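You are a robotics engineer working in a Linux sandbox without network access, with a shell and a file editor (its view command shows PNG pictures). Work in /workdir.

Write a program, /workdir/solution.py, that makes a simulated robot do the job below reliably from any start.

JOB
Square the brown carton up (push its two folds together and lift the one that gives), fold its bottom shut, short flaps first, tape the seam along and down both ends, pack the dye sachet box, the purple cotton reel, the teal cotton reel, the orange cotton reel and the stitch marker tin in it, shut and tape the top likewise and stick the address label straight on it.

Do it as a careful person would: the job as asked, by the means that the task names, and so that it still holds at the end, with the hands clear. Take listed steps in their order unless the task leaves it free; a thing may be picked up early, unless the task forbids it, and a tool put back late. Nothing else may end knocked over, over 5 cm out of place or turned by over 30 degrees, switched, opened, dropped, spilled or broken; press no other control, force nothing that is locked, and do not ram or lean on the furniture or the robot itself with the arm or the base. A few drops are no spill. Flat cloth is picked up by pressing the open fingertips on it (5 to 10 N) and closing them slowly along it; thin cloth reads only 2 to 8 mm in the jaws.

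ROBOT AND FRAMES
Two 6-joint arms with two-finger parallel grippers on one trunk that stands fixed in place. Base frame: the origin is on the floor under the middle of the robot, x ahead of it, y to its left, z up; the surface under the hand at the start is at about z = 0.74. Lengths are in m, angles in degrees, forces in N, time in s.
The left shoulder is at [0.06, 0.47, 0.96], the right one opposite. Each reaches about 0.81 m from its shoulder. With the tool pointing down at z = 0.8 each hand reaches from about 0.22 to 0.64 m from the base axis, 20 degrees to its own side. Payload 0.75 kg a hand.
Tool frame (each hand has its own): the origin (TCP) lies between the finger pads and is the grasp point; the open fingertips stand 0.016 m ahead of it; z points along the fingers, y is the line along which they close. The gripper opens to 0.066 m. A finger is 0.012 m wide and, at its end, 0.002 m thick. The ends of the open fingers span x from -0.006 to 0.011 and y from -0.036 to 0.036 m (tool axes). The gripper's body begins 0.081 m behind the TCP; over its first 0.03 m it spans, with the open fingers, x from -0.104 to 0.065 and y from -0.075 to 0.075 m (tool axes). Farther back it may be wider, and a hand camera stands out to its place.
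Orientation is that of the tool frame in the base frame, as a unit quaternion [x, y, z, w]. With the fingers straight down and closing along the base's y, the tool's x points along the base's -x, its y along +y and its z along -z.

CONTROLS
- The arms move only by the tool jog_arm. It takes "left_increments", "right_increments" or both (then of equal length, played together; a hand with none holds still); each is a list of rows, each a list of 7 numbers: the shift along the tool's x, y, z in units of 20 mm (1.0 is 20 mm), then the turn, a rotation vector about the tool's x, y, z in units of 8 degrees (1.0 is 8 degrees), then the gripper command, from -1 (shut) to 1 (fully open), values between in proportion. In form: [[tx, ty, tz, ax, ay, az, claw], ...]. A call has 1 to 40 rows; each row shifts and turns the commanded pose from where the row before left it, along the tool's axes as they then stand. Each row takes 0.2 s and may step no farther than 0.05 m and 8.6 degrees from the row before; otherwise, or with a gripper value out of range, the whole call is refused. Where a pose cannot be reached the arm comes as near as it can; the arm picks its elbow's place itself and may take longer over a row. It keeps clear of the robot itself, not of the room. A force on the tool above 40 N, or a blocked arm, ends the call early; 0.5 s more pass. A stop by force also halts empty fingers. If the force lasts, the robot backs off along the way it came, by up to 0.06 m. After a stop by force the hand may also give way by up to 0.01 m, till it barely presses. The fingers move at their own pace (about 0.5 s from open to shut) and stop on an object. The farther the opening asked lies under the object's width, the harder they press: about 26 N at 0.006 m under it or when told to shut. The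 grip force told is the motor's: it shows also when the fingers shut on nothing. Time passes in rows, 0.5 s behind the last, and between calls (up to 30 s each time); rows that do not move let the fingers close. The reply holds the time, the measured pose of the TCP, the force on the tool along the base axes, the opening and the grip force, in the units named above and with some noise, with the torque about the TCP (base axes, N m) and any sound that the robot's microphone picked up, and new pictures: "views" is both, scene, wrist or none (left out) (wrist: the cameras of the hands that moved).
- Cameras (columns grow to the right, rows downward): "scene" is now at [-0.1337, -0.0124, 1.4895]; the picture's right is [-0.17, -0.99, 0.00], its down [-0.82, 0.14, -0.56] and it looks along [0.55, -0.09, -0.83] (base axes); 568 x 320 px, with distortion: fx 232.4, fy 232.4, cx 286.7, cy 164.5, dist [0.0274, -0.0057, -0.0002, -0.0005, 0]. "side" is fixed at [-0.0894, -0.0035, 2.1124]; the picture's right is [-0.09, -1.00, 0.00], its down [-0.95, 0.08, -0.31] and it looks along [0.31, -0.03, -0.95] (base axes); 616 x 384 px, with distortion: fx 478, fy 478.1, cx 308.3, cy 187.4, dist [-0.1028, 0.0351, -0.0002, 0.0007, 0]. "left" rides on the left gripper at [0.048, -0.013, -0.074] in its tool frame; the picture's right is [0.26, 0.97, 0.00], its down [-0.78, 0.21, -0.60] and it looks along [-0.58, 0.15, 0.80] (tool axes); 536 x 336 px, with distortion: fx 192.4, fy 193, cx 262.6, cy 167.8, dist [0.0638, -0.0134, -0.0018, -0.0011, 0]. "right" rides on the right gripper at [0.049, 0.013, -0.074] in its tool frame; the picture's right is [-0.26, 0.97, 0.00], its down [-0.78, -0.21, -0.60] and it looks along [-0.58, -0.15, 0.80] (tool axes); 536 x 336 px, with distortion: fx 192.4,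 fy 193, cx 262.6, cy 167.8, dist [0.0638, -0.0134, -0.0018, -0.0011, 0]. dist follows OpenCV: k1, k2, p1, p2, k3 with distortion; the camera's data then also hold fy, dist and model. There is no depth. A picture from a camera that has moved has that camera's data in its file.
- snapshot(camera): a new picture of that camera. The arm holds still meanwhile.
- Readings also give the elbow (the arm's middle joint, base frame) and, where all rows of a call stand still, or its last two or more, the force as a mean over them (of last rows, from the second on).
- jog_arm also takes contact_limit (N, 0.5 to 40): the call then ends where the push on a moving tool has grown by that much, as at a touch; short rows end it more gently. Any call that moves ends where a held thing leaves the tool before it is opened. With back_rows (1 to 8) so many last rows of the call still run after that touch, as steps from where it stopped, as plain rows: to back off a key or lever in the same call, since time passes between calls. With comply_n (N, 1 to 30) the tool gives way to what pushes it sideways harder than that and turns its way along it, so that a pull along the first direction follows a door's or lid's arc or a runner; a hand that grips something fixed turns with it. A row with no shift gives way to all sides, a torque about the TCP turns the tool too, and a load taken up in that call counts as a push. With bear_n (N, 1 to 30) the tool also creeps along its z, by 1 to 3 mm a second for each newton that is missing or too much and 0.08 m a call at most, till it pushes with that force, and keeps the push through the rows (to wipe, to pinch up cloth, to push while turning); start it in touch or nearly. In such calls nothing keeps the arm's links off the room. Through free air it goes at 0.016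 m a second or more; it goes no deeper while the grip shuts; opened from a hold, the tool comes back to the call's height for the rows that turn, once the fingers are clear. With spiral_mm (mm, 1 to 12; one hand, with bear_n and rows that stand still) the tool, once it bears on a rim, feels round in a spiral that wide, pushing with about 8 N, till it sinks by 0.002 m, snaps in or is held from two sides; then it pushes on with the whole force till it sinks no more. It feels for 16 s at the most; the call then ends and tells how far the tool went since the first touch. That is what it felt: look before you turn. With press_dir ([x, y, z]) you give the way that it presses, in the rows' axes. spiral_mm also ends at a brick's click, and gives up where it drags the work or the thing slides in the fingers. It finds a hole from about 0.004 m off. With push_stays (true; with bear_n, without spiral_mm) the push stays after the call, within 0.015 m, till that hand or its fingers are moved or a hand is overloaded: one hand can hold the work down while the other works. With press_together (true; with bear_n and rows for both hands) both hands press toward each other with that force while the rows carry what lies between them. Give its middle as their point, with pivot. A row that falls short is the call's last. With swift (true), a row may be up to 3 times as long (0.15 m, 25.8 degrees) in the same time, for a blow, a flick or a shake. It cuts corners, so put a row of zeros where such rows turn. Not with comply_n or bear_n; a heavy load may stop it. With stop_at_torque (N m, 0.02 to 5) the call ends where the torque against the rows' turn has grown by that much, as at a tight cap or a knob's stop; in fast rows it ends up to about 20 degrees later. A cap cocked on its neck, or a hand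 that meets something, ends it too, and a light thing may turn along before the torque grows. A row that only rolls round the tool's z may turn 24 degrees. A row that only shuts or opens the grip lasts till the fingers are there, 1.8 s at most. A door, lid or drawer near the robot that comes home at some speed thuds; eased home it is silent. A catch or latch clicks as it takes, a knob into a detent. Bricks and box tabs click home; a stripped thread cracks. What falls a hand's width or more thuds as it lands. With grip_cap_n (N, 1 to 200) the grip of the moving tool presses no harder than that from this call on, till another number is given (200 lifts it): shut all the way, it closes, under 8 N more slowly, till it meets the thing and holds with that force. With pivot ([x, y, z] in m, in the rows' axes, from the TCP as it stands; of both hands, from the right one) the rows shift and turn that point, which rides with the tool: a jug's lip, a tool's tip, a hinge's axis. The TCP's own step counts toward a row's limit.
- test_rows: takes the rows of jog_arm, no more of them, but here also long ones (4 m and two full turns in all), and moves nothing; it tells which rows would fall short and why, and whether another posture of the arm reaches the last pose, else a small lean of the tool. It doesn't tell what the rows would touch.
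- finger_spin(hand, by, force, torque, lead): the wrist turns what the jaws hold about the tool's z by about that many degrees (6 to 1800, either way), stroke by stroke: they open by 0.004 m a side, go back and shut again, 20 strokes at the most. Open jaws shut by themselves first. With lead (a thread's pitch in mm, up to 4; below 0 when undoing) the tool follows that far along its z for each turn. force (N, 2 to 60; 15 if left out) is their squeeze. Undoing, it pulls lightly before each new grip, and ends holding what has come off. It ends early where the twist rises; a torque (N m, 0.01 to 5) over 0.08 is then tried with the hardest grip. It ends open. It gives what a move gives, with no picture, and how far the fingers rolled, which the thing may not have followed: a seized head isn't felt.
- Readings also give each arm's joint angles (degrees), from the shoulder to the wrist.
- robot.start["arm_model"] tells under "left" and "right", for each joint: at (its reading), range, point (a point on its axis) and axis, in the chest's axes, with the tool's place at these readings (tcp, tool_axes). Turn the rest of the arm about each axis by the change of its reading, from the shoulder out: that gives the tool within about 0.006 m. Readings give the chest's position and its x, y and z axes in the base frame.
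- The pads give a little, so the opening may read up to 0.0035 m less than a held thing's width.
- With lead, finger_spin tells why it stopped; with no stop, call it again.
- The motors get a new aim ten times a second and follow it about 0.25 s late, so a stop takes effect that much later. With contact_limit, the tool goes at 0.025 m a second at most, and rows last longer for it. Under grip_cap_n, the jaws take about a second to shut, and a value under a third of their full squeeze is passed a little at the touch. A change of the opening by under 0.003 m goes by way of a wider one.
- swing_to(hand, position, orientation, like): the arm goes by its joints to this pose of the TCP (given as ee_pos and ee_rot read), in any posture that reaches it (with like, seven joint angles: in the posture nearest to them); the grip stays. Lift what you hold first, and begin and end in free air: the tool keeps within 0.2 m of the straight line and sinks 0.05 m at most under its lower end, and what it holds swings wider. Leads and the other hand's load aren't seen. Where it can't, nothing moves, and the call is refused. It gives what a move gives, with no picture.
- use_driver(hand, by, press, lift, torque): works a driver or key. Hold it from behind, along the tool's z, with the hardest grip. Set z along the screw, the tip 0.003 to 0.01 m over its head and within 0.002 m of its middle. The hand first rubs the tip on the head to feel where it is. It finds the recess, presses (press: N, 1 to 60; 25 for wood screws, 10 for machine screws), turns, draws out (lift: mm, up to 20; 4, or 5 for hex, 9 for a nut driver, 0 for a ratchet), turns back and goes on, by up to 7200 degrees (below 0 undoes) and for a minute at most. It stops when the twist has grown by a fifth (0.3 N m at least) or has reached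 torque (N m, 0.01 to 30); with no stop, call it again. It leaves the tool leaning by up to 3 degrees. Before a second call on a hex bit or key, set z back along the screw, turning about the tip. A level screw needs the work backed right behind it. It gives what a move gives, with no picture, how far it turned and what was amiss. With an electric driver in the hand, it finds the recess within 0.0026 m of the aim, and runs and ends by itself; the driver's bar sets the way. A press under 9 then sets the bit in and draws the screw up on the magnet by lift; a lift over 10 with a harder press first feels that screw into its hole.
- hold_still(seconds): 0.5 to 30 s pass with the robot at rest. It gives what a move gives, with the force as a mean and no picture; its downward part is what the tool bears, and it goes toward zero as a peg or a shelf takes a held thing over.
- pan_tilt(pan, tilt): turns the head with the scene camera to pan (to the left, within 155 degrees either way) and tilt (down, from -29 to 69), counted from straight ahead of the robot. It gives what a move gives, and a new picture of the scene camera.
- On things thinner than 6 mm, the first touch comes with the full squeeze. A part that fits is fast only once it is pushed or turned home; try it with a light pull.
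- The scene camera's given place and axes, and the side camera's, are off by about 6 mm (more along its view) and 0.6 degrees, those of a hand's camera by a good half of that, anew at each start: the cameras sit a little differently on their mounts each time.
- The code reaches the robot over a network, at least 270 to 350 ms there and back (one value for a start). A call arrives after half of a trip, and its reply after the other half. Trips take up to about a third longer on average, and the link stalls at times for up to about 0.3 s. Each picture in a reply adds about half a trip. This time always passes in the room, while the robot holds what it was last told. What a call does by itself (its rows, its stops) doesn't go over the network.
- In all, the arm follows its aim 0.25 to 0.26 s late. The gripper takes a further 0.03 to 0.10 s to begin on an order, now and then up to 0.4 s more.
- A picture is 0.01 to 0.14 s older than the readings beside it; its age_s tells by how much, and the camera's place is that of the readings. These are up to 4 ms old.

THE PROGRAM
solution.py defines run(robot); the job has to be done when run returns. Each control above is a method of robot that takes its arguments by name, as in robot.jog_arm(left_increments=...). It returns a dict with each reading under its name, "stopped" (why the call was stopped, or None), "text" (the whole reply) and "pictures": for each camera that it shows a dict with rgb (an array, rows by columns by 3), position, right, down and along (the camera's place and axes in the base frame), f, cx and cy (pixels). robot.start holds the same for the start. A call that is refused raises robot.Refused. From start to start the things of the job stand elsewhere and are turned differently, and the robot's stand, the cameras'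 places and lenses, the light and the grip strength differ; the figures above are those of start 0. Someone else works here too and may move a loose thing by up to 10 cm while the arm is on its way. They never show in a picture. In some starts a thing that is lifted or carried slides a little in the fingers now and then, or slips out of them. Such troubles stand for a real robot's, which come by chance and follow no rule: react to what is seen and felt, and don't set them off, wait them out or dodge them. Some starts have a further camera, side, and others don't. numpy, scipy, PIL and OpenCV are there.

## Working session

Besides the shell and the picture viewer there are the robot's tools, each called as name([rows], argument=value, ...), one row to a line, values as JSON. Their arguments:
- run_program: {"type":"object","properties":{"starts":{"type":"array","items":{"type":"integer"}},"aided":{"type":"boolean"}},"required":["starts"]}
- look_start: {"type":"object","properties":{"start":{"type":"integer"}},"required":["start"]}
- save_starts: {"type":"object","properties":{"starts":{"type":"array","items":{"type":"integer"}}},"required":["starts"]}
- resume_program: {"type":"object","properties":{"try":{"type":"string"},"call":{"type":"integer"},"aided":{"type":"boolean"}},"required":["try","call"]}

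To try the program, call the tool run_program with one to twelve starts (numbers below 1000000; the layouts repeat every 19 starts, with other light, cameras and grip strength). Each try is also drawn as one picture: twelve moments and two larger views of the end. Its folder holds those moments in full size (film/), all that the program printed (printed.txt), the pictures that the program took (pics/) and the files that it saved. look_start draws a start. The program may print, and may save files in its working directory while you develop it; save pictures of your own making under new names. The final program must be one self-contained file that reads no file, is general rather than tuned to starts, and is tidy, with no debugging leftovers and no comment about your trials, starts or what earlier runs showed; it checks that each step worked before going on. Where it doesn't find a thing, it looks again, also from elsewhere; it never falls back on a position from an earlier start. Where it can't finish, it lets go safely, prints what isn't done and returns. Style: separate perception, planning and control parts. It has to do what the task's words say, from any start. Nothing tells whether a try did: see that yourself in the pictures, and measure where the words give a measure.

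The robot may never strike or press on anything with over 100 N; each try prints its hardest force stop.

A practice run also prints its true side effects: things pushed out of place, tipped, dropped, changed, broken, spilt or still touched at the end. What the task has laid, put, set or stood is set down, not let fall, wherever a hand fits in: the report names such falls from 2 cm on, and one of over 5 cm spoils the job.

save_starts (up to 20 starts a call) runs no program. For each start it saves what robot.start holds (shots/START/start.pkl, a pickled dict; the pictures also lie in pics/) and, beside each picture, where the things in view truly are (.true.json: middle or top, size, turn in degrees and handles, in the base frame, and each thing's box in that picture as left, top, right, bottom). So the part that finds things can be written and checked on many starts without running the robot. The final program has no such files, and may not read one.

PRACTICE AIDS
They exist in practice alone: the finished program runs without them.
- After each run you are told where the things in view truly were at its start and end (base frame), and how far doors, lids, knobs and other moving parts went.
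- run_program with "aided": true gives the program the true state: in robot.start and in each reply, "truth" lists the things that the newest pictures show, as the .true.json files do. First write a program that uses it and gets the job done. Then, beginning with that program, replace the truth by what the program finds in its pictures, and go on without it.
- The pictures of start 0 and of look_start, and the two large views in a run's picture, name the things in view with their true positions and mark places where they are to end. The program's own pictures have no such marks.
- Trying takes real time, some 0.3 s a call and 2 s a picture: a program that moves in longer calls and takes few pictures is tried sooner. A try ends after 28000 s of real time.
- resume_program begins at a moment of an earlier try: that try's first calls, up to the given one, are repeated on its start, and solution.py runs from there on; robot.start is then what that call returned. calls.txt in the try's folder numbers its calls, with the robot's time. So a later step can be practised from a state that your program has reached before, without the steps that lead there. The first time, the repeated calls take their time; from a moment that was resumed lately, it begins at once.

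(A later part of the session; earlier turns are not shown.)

View /workdir/view/a.png

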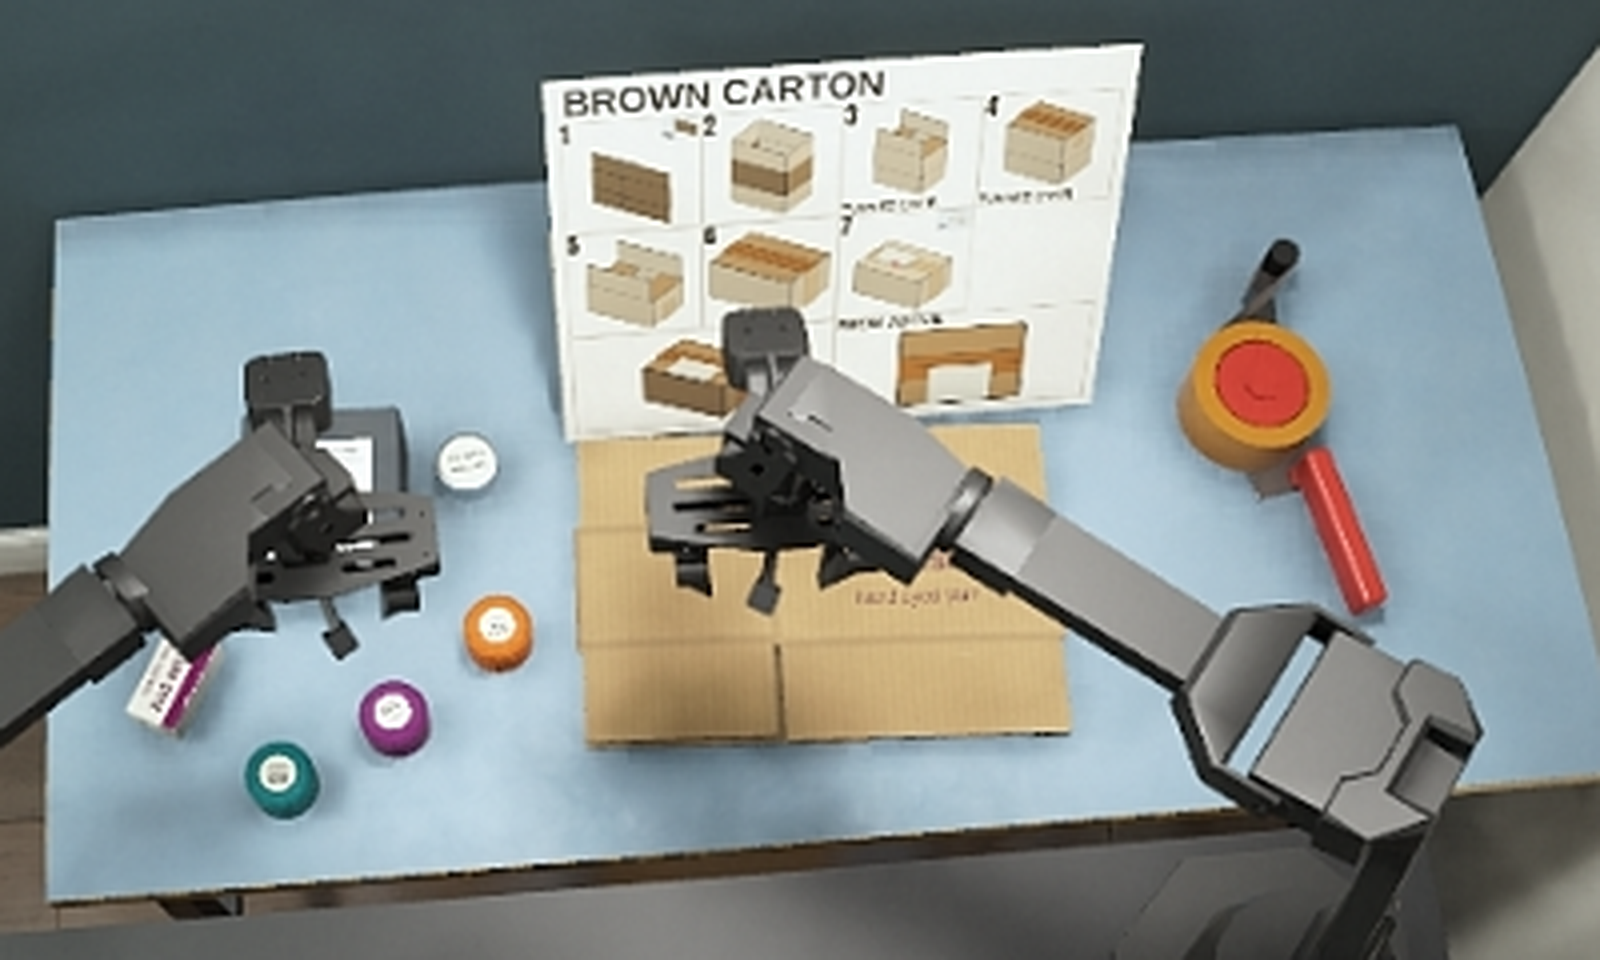

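View /workdir/view/b.png

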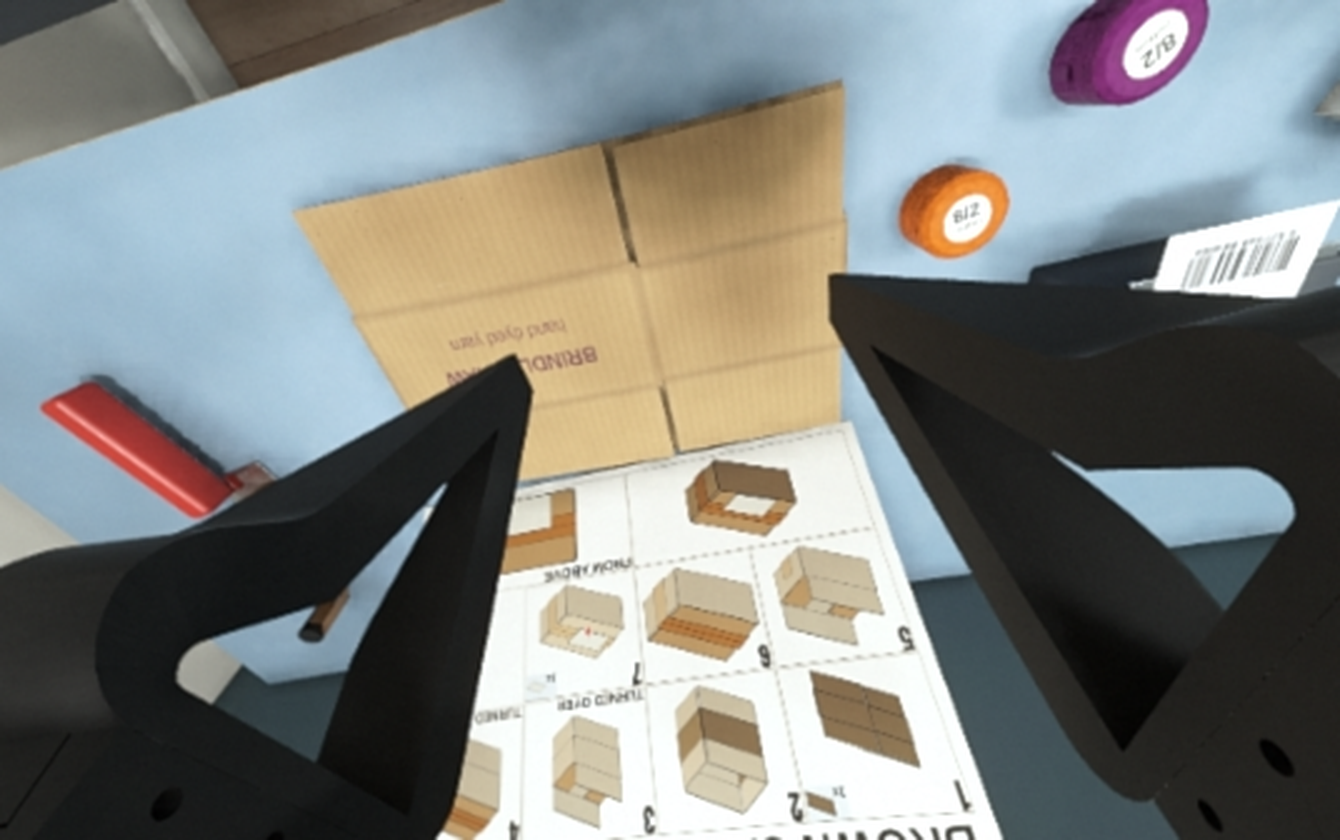

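View /workdir/view/c.png

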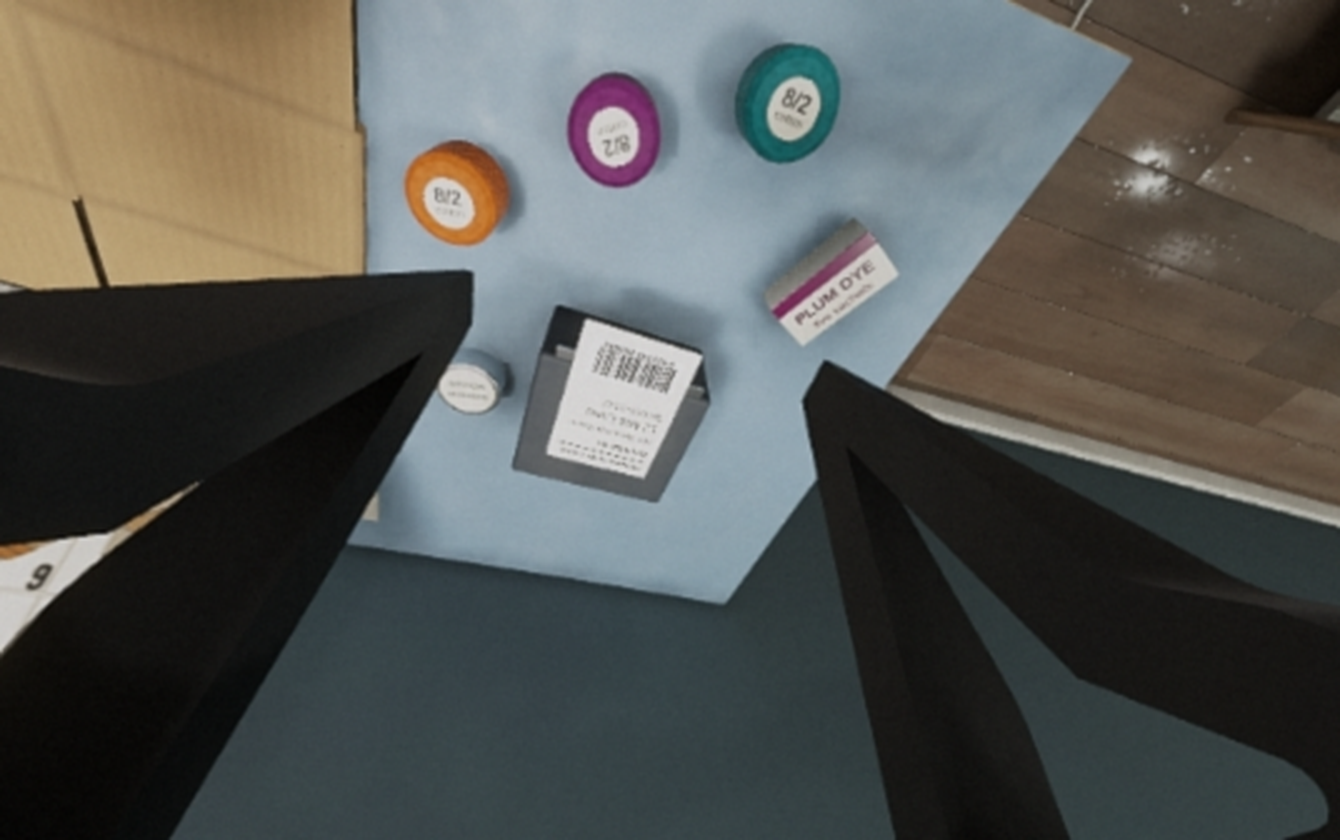

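```bash
cd /workdir; cat > tools/mont.py <<'E'
import sys
from PIL import Image, ImageDraw
# usage: mont.py dst cols scale files...
dst=sys.argv[1]; cols=int(sys.argv[2]); s=float(sys.argv[3]); fs=sys.argv[4:]
ims=[Image.open(f).convert('RGB') for f in fs]
w=int(max(i.width for i in ims)*s); h=int(max(i.height for i in ims)*s)
rows=(len(ims)+cols-1)//cols
M=Image.new('RGB',(w*cols,h*rows))
d=ImageDraw.Draw(M)
for k,(i,f) in enumerate(zip(ims,fs)):
    M.paste(i.resize((int(i.width*s),int(i.height*s)),Image.LANCZOS),((k%cols)*w,(k//cols)*h))
    d.text(((k%cols)*w+3,(k//cols)*h+3),f[-34:],fill=(255,255,0))
M.save(dst)
E
python3 tools/mont.py view/a.png 3 1 $(for i in 1 2 3 4 5 6 7 8 9; do echo shots/$i/pics/000_side.png; done)
python3 tools/mont.py view/b.png 3 1 $(for i in 10 11 12 13 14 15 16 17 18; do echo shots/$i/pics/000_side.png; done)
python3 tools/mont.py view/c.png 3 1 $(for i in 1 2 3 4 5 6 7 8 9 10 11 12; do echo shots/$i/pics/000_scene.png; done)
python3 - <<'E'
import json,glob
names=set()
for s in range(19):
    th={}
    for f in glob.glob(f'shots/{s}/pics/*.true.json'):
        for t in json.load(open(f))['things']: th[t['name']]=t
    for n,t in th.items():
        if n not in names: print(s,t); names.add(n)
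E
```

```text
0 {'name': 'brown carton', 'centre': [0.423, -0.14, 0.742], 'size': [0.22, 0.101, 0.004], 'yaw': -93.0, 'tilt': 0, 'foot_top_z': [0.74, 0.743], 'box': [2, -7, 148, 110]}
0 {'name': 'dye sachet box', 'centre': [0.375, 0.277, 0.755], 'size': [0.075, 0.04, 0.03], 'yaw': 152.0, 'tilt': 0, 'foot_top_z': [0.74, 0.77], 'box': [305, 86, 360, 138]}
0 {'name': 'brown carton inside', 'top': [0.378, -0.138, 0.818], 'size': [0.208, 0.138], 'yaw': -93.0}
0 {'name': 'purple cotton reel', 'centre': [0.33, 0.113, 0.761], 'size': [0.049, 0.049, 0.042], 'yaw': -58.0, 'tilt': 0, 'foot_top_z': [0.74, 0.782], 'box': [226, 28, 264, 75]}
0 {'name': 'teal cotton reel', 'centre': [0.291, 0.198, 0.761], 'size': [0.049, 0.049, 0.042], 'yaw': 88.0, 'tilt': 0, 'foot_top_z': [0.74, 0.782], 'box': [294, 16, 337, 66]}
0 {'name': 'orange cotton reel', 'centre': [0.391, 0.032, 0.761], 'size': [0.049, 0.049, 0.042], 'yaw': 100.0, 'tilt': 0, 'foot_top_z': [0.74, 0.782], 'box': [161, 55, 204, 99]}
0 {'name': 'stitch marker tin', 'centre': [0.533, 0.047, 0.753], 'size': [0.049, 0.049, 0.026], 'yaw': 99.0, 'tilt': 0, 'foot_top_z': [0.74, 0.766], 'box': [174, 139, 203, 165]}
0 {'name': 'address label', 'centre': [0.478, 0.156, 0.815], 'size': [0.076, 0.114, 0.0], 'yaw': -92.0, 'tilt': 0, 'foot_top_z': [0.814, 0.816], 'box': [218, 127, 281, 191]}
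0 {'name': 'brown carton left bottom flap', 'centre': [0.34, -0.1, 0.748], 'handles': [[0.309, -0.123, 0.749]], 'moves': 'turns', 'axis': [-0.06, -1.0, 0.03], 'pivot': [0.378, -0.102, 0.748], 'now': 0.0, 'shut_open': [90.0, 0.0], 'box': [5, -10, 144, 53]}
0 {'name': 'brown carton front bottom flap', 'centre': [0.334, -0.135, 0.742], 'handles': [[0.306, -0.098, 0.742]], 'moves': 'turns', 'axis': [0.06, 1.0, 0.0], 'pivot': [0.372, -0.137, 0.742], 'now': 0.0, 'shut_open': [90.0, 0.0], 'box': [1, -10, 145, 49]}
0 {'name': 'brown carton left wall', 'centre': [0.425, -0.105, 0.748], 'moves': 'turns', 'axis': [-1.0, 0.06, 0.0], 'pivot': [0.421, -0.18, 0.749], 'now': 2.0, 'shut_open': [90.0, 0.0], 'box': [6, -1, 147, 110]}
0 {'name': 'label feeder', 'centre': [0.504, 0.155, 0.777], 'size': [0.12, 0.118, 0.075], 'yaw': -92.0, 'tilt': 0, 'foot_top_z': [0.74, 0.815], 'box': [204, 122, 285, 201]}
0 {'name': 'brown carton back bottom flap', 'centre': [0.326, -0.285, 0.751], 'handles': [[0.294, -0.319, 0.751]], 'moves': 'turns', 'axis': [-0.06, -1.0, 0.0], 'pivot': [0.364, -0.287, 0.751], 'now': 0.0, 'shut_open': [90.0, 0.0], 'box': [-10, -10, 2, -6]}
0 {'name': 'brown carton back wall', 'centre': [0.415, -0.29, 0.751], 'moves': 'turns', 'axis': [-1.0, 0.06, 0.0], 'pivot': [0.409, -0.4, 0.749], 'now': 178.0, 'shut_open': [90.0, 0.0], 'box': [-22, -10, 33, 81]}
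0 {'name': 'brown carton left top flap', 'centre': [0.51, -0.11, 0.748], 'handles': [[0.539, -0.111, 0.748]], 'moves': 'turns', 'axis': [0.06, 1.0, -0.03], 'pivot': [0.472, -0.108, 0.748], 'now': 0.0, 'shut_open': [90.0, 0.0], 'box': [32, 78, 135, 116]}
0 {'name': 'brown carton front top flap', 'centre': [0.512, -0.145, 0.742], 'handles': [[0.541, -0.147, 0.742]], 'moves': 'turns', 'axis': [-0.06, -1.0, 0.0], 'pivot': [0.474, -0.143, 0.742], 'now': 0.0, 'shut_open': [90.0, 0.0], 'box': [31, 80, 44, 114]}
1 {'name': 'brown carton back top flap', 'centre': [0.374, -0.203, 0.751], 'handles': [[0.404, -0.207, 0.751]], 'moves': 'turns', 'axis': [0.15, 0.99, 0.0], 'pivot': [0.337, -0.197, 0.751], 'now': 0.0, 'shut_open': [90.0, 0.0]}
6 {'name': 'leaflet', 'centre': [0.601, -0.2, 0.873], 'size': [0.42, 0.193, 0.265], 'yaw': -86.0, 'tilt': 0, 'foot_top_z': [0.74, 1.005], 'box': [-22, 77, 112, 233]}
```

View /workdir/view/a.png

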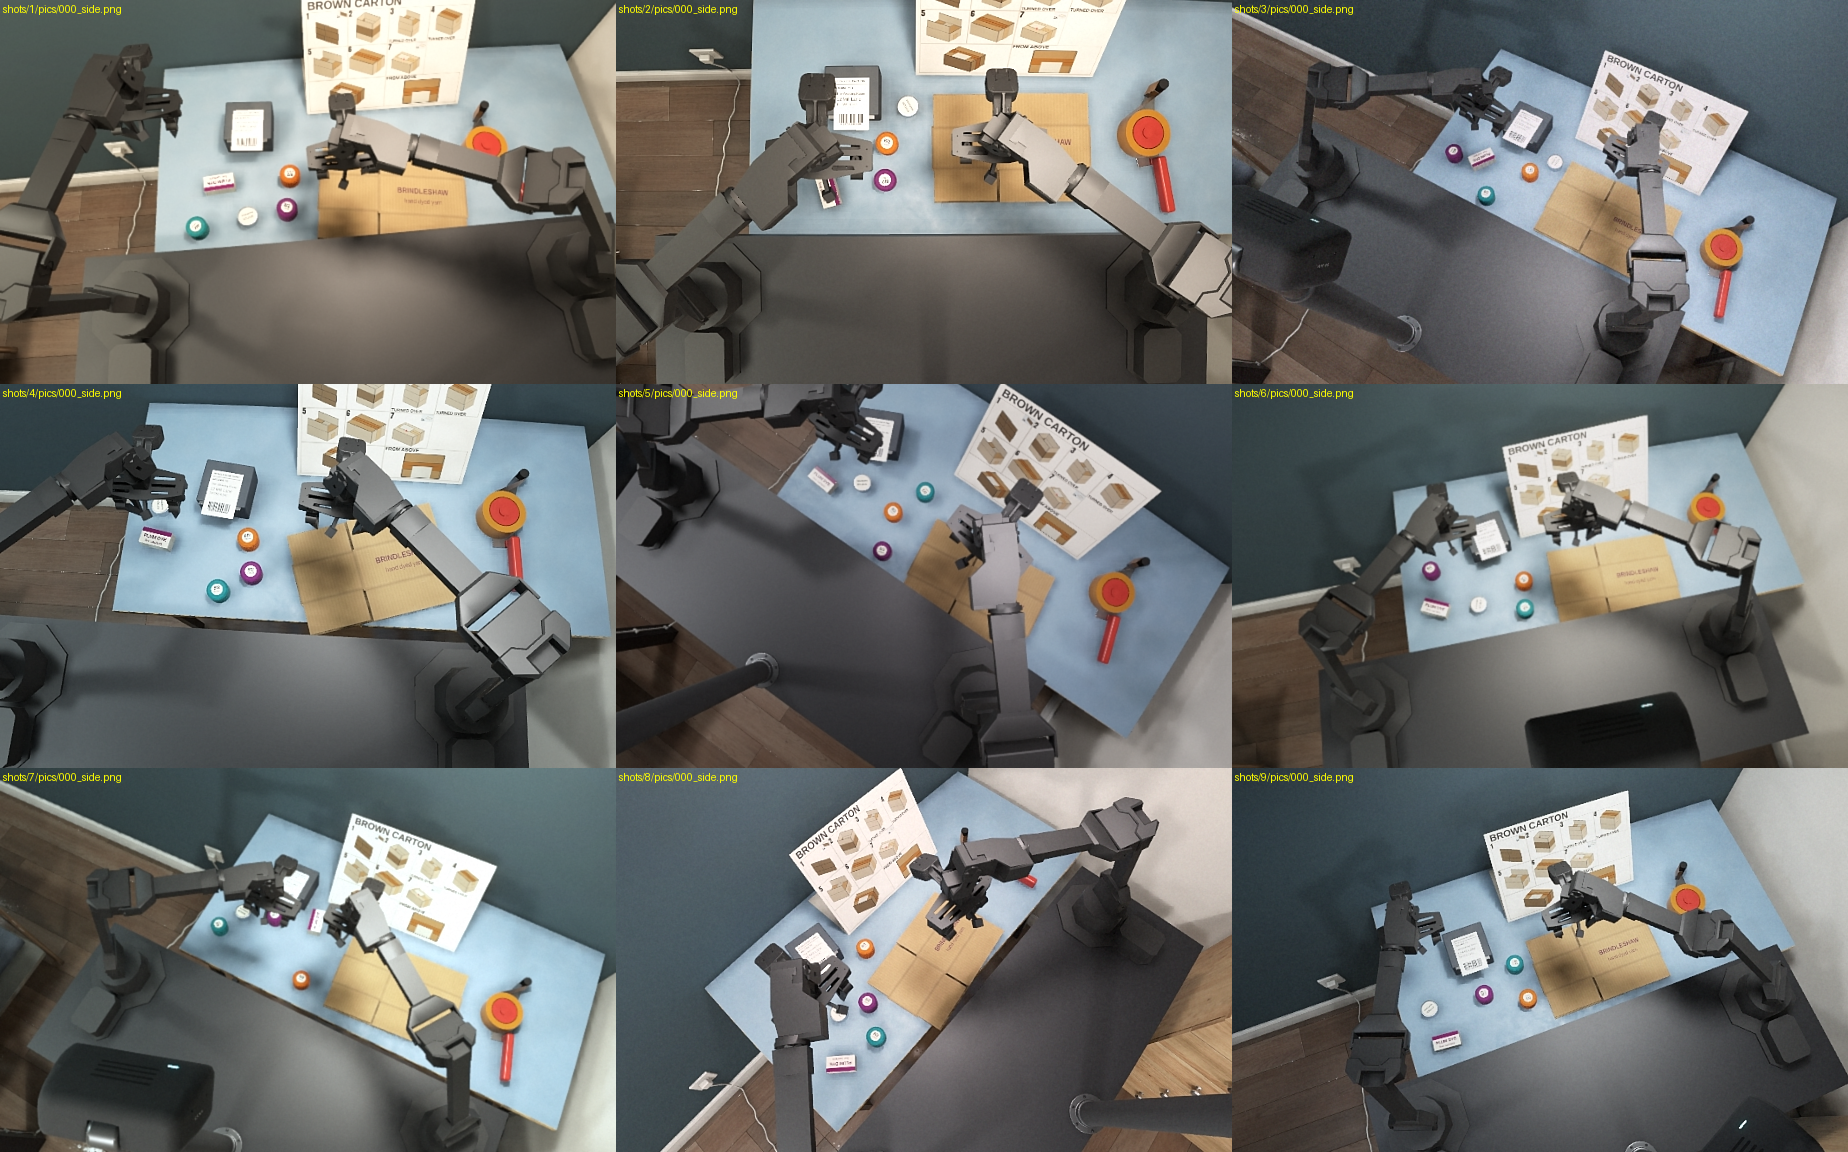

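View /workdir/view/b.png

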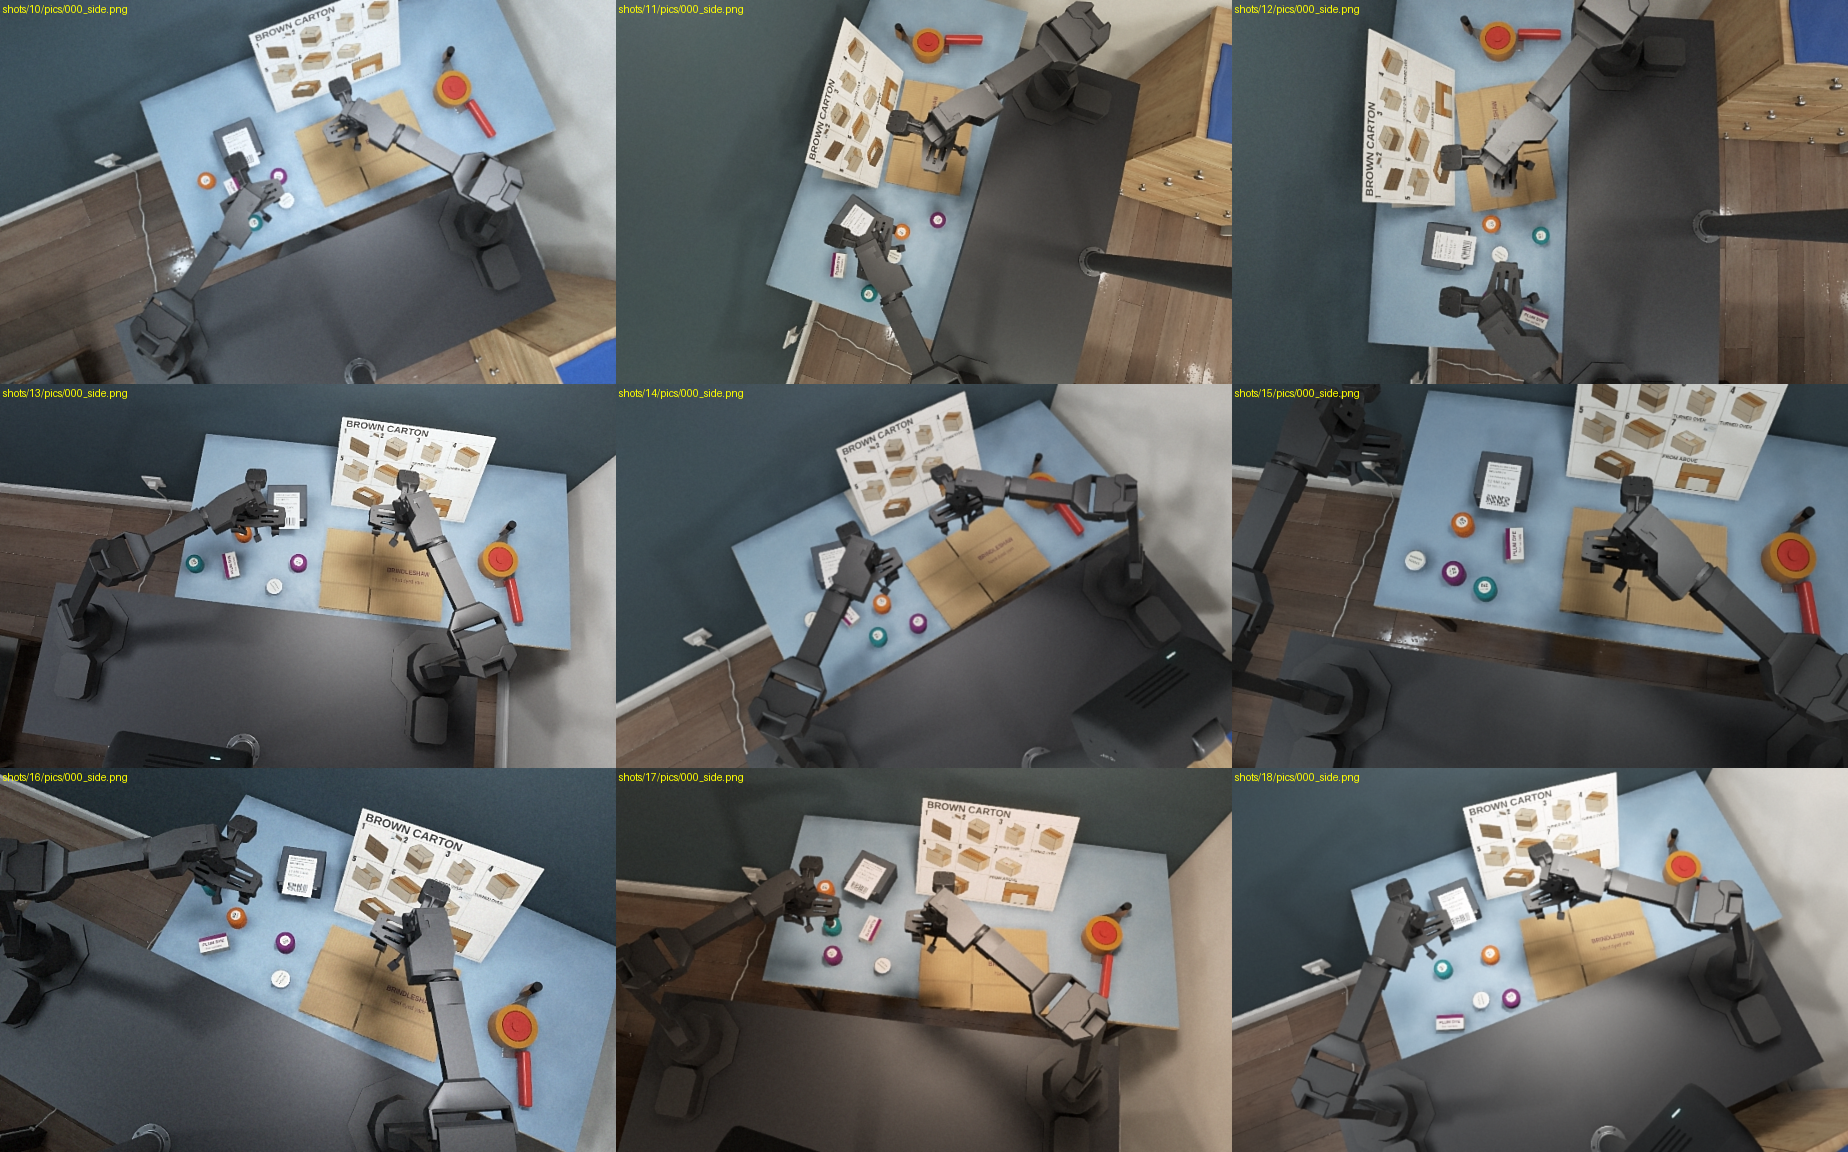

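View /workdir/view/c.png

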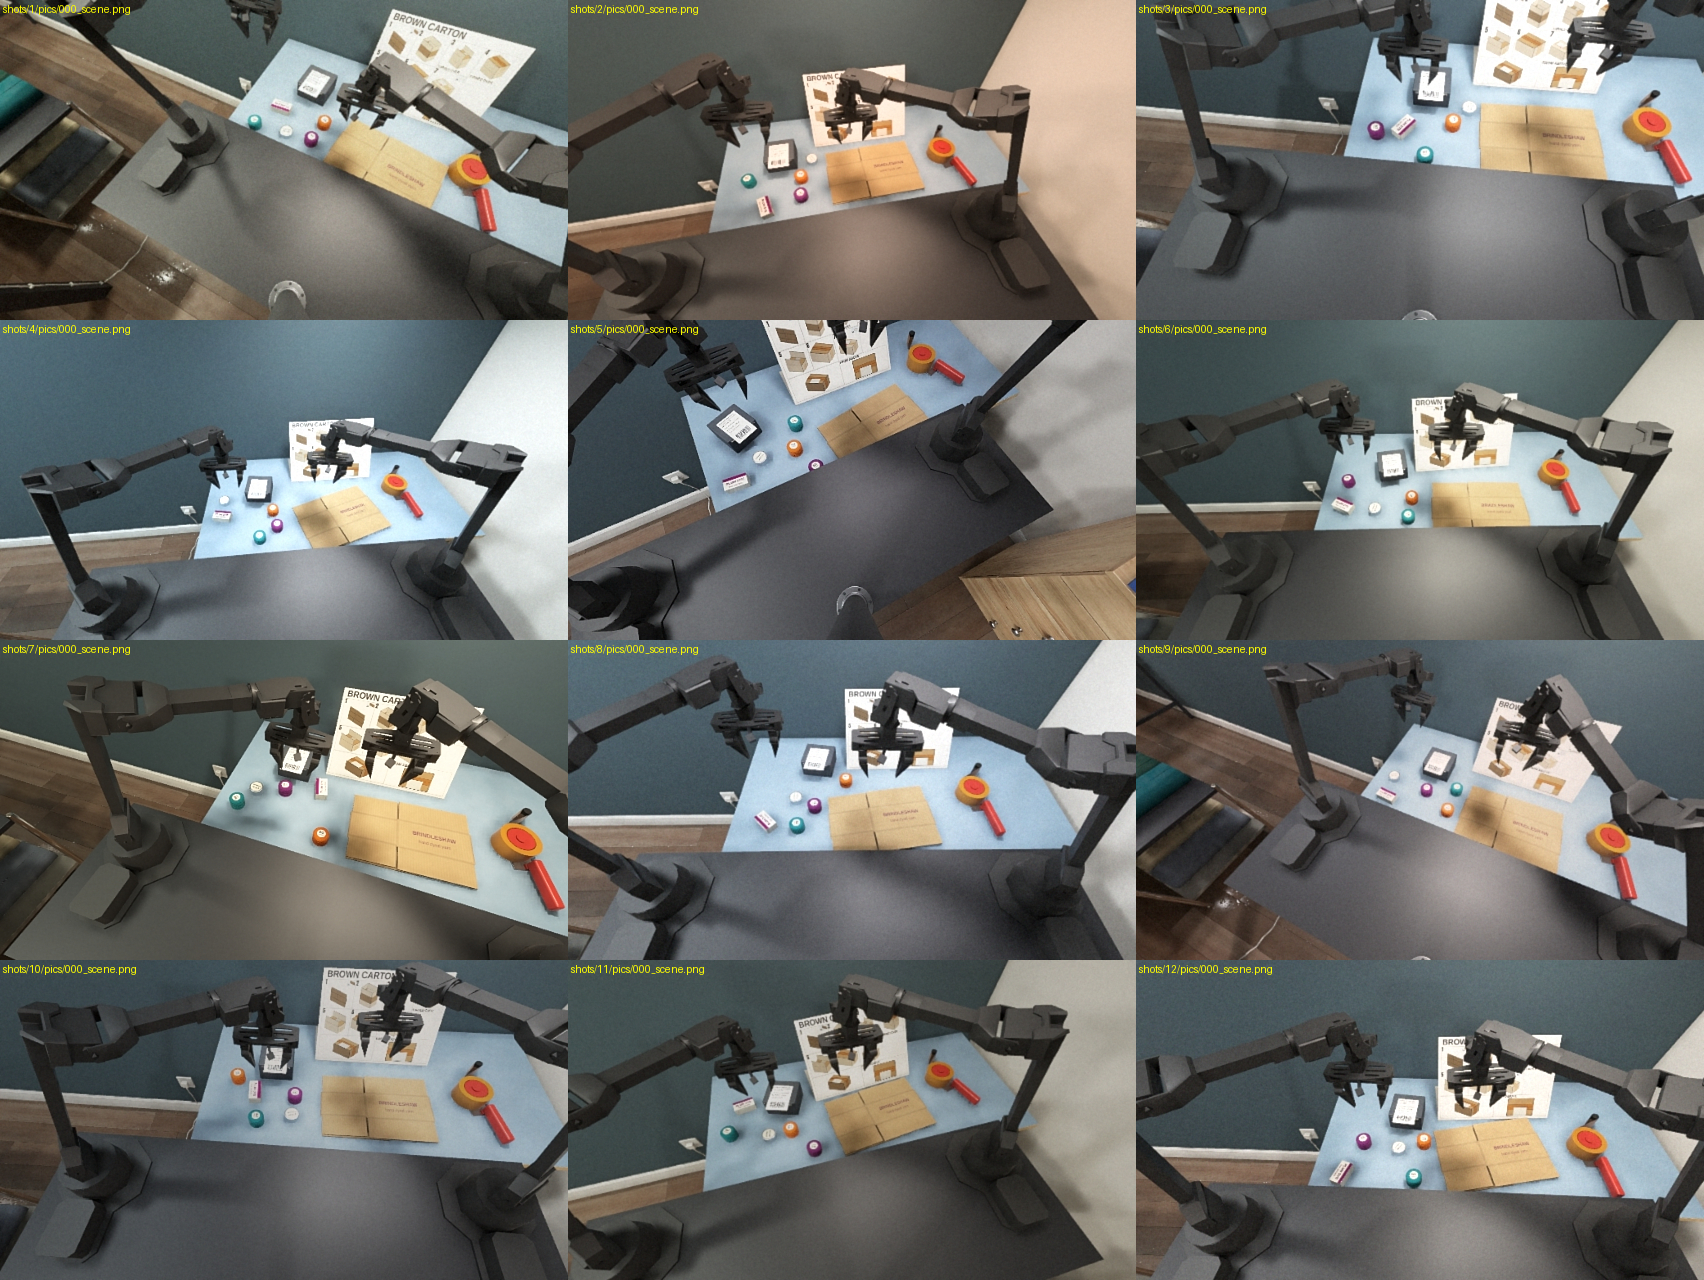

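```bash
cd /workdir; mkdir -p dev; cat > dev/base0.py <<'E'
import numpy as np, json, pickle, time
from scipy.spatial.transform import Rotation as Rot
from PIL import Image
np.set_printoptions(precision=4,suppress=True,linewidth=200)
def U(v):
    v=np.asarray(v,float); return v/np.linalg.norm(v)
def frame(z,x):
    z=U(z); x=np.asarray(x,float); x=U(x-z*(x@z)); return np.c_[x,np.cross(z,x),z]
class Bot:
    def __init__(s,robot):
        s.r=robot; s.last=robot.start
        s.grip={'left':1.0,'right':1.0}
    def pose(s,h):
        return np.array(s.last[h+'_ee_pos']),Rot.from_quat(s.last[h+'_ee_rot']).as_matrix()
    def rows(s,h,p,R,step=0.03,astep=8):
        p0,R0=s.pose(h)
        rv=Rot.from_matrix(R0.T@R).as_rotvec()
        n=int(max(1,np.ceil(np.linalg.norm(p-p0)/step),np.ceil(np.degrees(np.linalg.norm(rv))/astep)))
        out=[];Rc=R0
        for i in range(n):
            d=Rc.T@(p-p0)/n
            out.append(list(d/0.02)+list(np.degrees(rv/n)/8)+[s.grip[h]])
            Rc=Rc@Rot.from_rotvec(rv/n).as_matrix()
        return out
    def move(s,h,p,R,**kw):
        p=np.array(p,float)
        s.last=s.r.jog_arm(**{h+'_increments':s.rows(h,p,R)},**kw)
        q,Q=s.pose(h)
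        print(h,'goal',p,'got',q,'err mm',(q-p)*1000,'deg',np.degrees(Rot.from_matrix(Q@R.T).as_rotvec()),s.last['stopped'],'F',s.last[h+'_wrist_force'],'t',s.last['time_s'])
        return s.last
E
cat dev/base0.py > solution.py; cat >> solution.py <<'E'
def run(robot):
    b=Bot(robot)
    print(robot.start.keys())
    D=frame([0,0,-1],[-1,0,0])
    r=b.move('right',[0.33,-0.2,1.0],D,views='none'); print(r['text'])
    for i in range(3):
        b.last=robot.jog_arm(right_increments=[[0,0,0,0,0,0,1]]*2); print(b.pose('right')[0],b.last['time_s'])
    r=b.move('right',[0.40,-0.2,0.95],frame([0.3,0,-1],[-1,0,0]),views='wrist')
    print(r['text']); print(r.get('truth'))
    r=b.move('right',[0.45,-0.2,0.93],frame([0.5,0,-1],[-1,0,0]),views='wrist')
    r=b.move('right',[0.47,-0.28,1.0],frame([0.7,0,-1],[-1,0,0]),views='wrist')
    r=b.move('right',[0.47,-0.15,1.0],frame([0.7,0,-1],[-1,0,0]),views='wrist')
    r=b.move('right',[0.40,-0.3,1.0],D)
    r=b.move('right',[0.42,-0.6,0.95],D,views='both'); print(r.get('truth'))
    r=b.move('right',[0.47,-0.6,0.88],D,views='wrist'); print(r.get('truth'))
    r=b.move('right',[0.35,-0.62,0.86],D,views='wrist'); print(r.get('truth'))
    r=b.move('right',[0.42,-0.48,0.84],frame([0,-0.5,-1],[0,1,0]),views='wrist'); print(r.get('truth'))
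    r=b.move('right',[0.5,-0.50,0.82],frame([0,-0.7,-1],[0,1,0]),views='wrist'); print(r.get('truth'))
    r=b.move('right',[0.5,-0.50,0.95],frame([0,-0.7,-1],[0,1,0]))
    r=b.move('right',[0.45,-0.7,0.95],D)
    r=b.move('right',[0.45,-0.75,0.82],frame([0,0.5,-1],[0,-1,0]),views='wrist'); print(r.get('truth'))
    r=b.move('left',[0.40,0.15,0.88],D,views='wrist'); print(r.get('truth'))
    r=b.move('left',[0.37,0.16,0.82],frame([0.7,0,-1],[-1,0,0]),views='wrist')
    r=b.move('left',[0.37,0.16,0.9],frame([0.7,0,-1],[-1,0,0]))
    r=b.move('left',[0.45,0.27,0.86],frame([0,-0.7,-1],[0,1,0]),views='wrist')
    r=robot.pan_tilt(pan=-35,tilt=45); print(r['text']); print(r.get('truth'))
    r=robot.snapshot(camera='side'); print(r['text']); print(r.get('truth'))
    print(robot.test_rows(left_increments=[[0,0,-5,0,0,0,1],[0,-40,0,0,0,0,1]]))
E
```

```text
(no output)
```

run_program(starts=[0], aided=true)

```text
start 0: the program ran to its end; ended at 48 s after 24 calls; force stops 0; side effects: none; picture: runs/002_start0/film.png
truly, at the start (base frame, m): brown carton middle [0.423, -0.14, 0.742], turned -93.0 degrees; dye sachet box middle [0.375, 0.277, 0.755], turned 152.0 degrees; brown carton inside top [0.378, -0.138, 0.818], turned -93.0 degrees; purple cotton reel middle [0.33, 0.113, 0.761], turned -58.0 degrees; teal cotton reel middle [0.291, 0.198, 0.761], turned 88.0 degrees; orange cotton reel middle [0.391, 0.032, 0.761], turned 100.0 degrees; stitch marker tin middle [0.533, 0.047, 0.753], turned 99.0 degrees; address label middle [0.478, 0.156, 0.815], turned -92.0 degrees; brown carton left bottom flap middle [0.34, -0.1, 0.748], turned to 0.0 degrees (shut 90.0, open 0.0); brown carton front bottom flap middle [0.334, -0.135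, 0.742], turned to 0.0 degrees (shut 90.0, open 0.0); brown carton left wall middle [0.425, -0.105, 0.748], turned to 2.0 degrees (shut 90.0, open 0.0); label feeder middle [0.504, 0.155, 0.777], turned -92.0 degrees; brown carton back bottom flap middle [0.326, -0.285, 0.751], turned to 0.0 degrees (shut 90.0, open 0.0); brown carton back wall middle [0.415, -0.29, 0.751], turned to 178.0 degrees (shut 90.0, open 0.0); brown carton left top flap middle [0.51, -0.11, 0.748], turned to 0.0 degrees (shut 90.0, open 0.0); brown carton front top flap middle [0.512, -0.145, 0.742], turned to 0.0 degrees (shut 90.0, open 0.0)
truly, at the end (base frame, m): dye sachet box middle [0.375, 0.277, 0.755], turned 152.0 degrees; brown carton inside top [0.378, -0.138, 0.818], turned -93.0 degrees; purple cotton reel middle [0.33, 0.113, 0.761], turned -58.0 degrees; teal cotton reel middle [0.291, 0.198, 0.761], turned 88.0 degrees; orange cotton reel middle [0.391, 0.032, 0.761], turned 100.0 degrees; stitch marker tin middle [0.533, 0.047, 0.753], turned 99.0 degrees; address label middle [0.478, 0.156, 0.815], turned -92.0 degrees; label feeder middle [0.504, 0.155, 0.777], turned -92.0 degrees; red tape gun middle [0.503, -0.588, 0.769], turned 9.0 degrees; brown carton left wall middle [0.425, -0.105, 0.748], turned to 2.0 degrees (shut 90.0, open 0.0); brown carton left top flap middle [0.51, -0.11, 0.748], turned to 0.0 degrees (shut 90.0, open 0.0); brown carton left bottom flap middle [0.34, -0.1, 0.748], turned to 0.0 degrees (shut 90.0, open 0.0); brown carton right top flap middle [0.498, -0.329, 0.744], turned to -0.0 degrees (shut 90.0, open 0.0); brown carton front top flap middle [0.512, -0.145, 0.742], turned to 0.0 degrees (shut 90.0, open 0.0); brown carton front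 bottom flap middle [0.334, -0.135, 0.742], turned to 0.0 degrees (shut 90.0, open 0.0); brown carton right wall middle [0.413, -0.325, 0.744], turned to 2.0 degrees (shut 90.0, open 0.0)
truly, parts that move: brown carton left bottom flap turns from 90 (shut) to 0 (open) degrees: 0 at the start, 0 to 0 on the way, 0 at the end; brown carton front bottom flap turns from 90 (shut) to 0 (open) degrees: 0 at the start, 0 to 0 on the way, 0 at the end; brown carton left wall turns from 90 (shut) to 0 (open) degrees: 2 at the start, 2 to 2 on the way, 2 at the end; brown carton back bottom flap turns from 90 (shut) to 0 (open) degrees: 0 at the start, 0 to 0 on the way, 0 at the end; brown carton back wall turns from 90 (shut) to 0 (open) degrees: 178 at the start, 178 to 178 on the way, 178 at the end; brown carton left top flap turns from 90 (shut) to 0 (open) degrees: 0 at the start, 0 to 0 on the way, 0 at the end; brown carton front top flap turns from 90 (shut) to 0 (open) degrees: 0 at the start, 0 to 0 on the way, 0 at the end; brown carton back top flap turns from 90 (shut) to 0 (open) degrees: 0 at the start, 0 to 0 on the way, 0 at the end
'yaw': -58.0, 'tilt': 0, 'foot_top_z': [0.74, 0.782]}, {'name': 'teal cotton reel', 'centre': [0.291, 0.198, 0.761], 'size': [0.049, 0.049, 0.042], 'yaw': 88.0, 'tilt': 0, 'foot_top_z': [0.74, 0.782]}, {'name': 'orange cotton reel', 'centre': [0.391, 0.032, 0.761], 'size': [0.049, 0.049, 0.042], 'yaw': 100.0, 'tilt': 0, 'foot_top_z': [0.74, 0.782]}, {'name': 'stitch marker tin', 'centre': [0.533, 0.047, 0.753], 'size': [0.049, 0.049, 0.026], 'yaw': 99.0, 'tilt': 0, 'foot_top_z': [0.74, 0.766]}, {'name': 'address label', 'centre': [0.478, 0.156, 0.815], 'size': [0.076, 0.114, 0.0], 'yaw': -92.0, 'tilt': 0, 'foot_top_z': [0.814,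 0.816]}, {'name': 'label feeder', 'centre': [0.504, 0.155, 0.777], 'size': [0.12, 0.118, 0.075], 'yaw': -92.0, 'tilt': 0, 'foot_top_z': [0.74, 0.815]}, {'name': 'red tape gun', 'centre': [0.503, -0.588, 0.769], 'size': [0.307, 0.125, 0.058], 'yaw': 9.0, 'tilt': 0, 'foot_top_z': [0.74, 0.798], 'handles': [[0.414, -0.621, 0.769]]}, {'name': 'brown carton left wall', 'centre': [0.425, -0.105, 0.748], 'moves': 'turns', 'axis': [-1.0, 0.06, 0.0], 'pivot': [0.421, -0.18, 0.749], 'now': 2.0, 'shut_open': [90.0, 0.0]}, {'name': 'brown carton left top flap', 'centre': [0.51, -0.11, 0.748], 'handles': [[0.539, -0.111, 0.748]], 'moves': 'turns', 'axis': [0.06, 1.0, -0.03], 'pivot': [0.472, -0.108, 0.748], 'now': 0.0, 'shut_open': [90.0, 0.0]}, {'name': 'brown carton left bottom flap', 'centre': [0.34, -0.1, 0.748], 'handles': [[0.309, -0.123, 0.749]], 'moves': 'turns', 'axis': [-0.06, -1.0, 0.03], 'pivot': [0.378, -0.102, 0.748], 'now': 0.0, 'shut_open': [90.0, 0.0]}, {'name': 'brown carton right top flap', 'centre': [0.498, -0.329, 0.744], 'handles': [[0.527, -0.331, 0.744]], 'moves': 'turns', 'axis': [-0.06, -1.0, 0.03], 'pivot': [0.459, -0.327, 0.744], 'now': -0.0, 'shut_open': [90.0, 0.0]}, {'name': 'brown carton front top flap', 'centre': [0.512, -0.145, 0.742], 'handles': [[0.541, -0.147, 0.742]], 'moves': 'turns', 'axis': [-0.06, -1.0, 0.0], 'pivot': [0.474, -0.143, 0.742], 'now': 0.0, 'shut_open': [90.0, 0.0]}, {'name': 'brown carton front bottom flap', 'centre': [0.334, -0.135, 0.742], 'handles': [[0.306, -0.098, 0.742]], 'moves': 'turns', 'axis': [0.06, 1.0, 0.0], 'pivot': [0.372, -0.137, 0.742], 'now': 0.0, 'shut_open': [90.0, 0.0]}, {'name': 'brown carton right wall', 'centre': [0.413, -0.325, 0.744], 'moves': 'turns', 'axis': [-1.0, 0.06, 0.0], 'pivot': [0.417, -0.25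, 0.743], 'now': 2.0, 'shut_open': [90.0, 0.0]}], 'pictures': {}}
```

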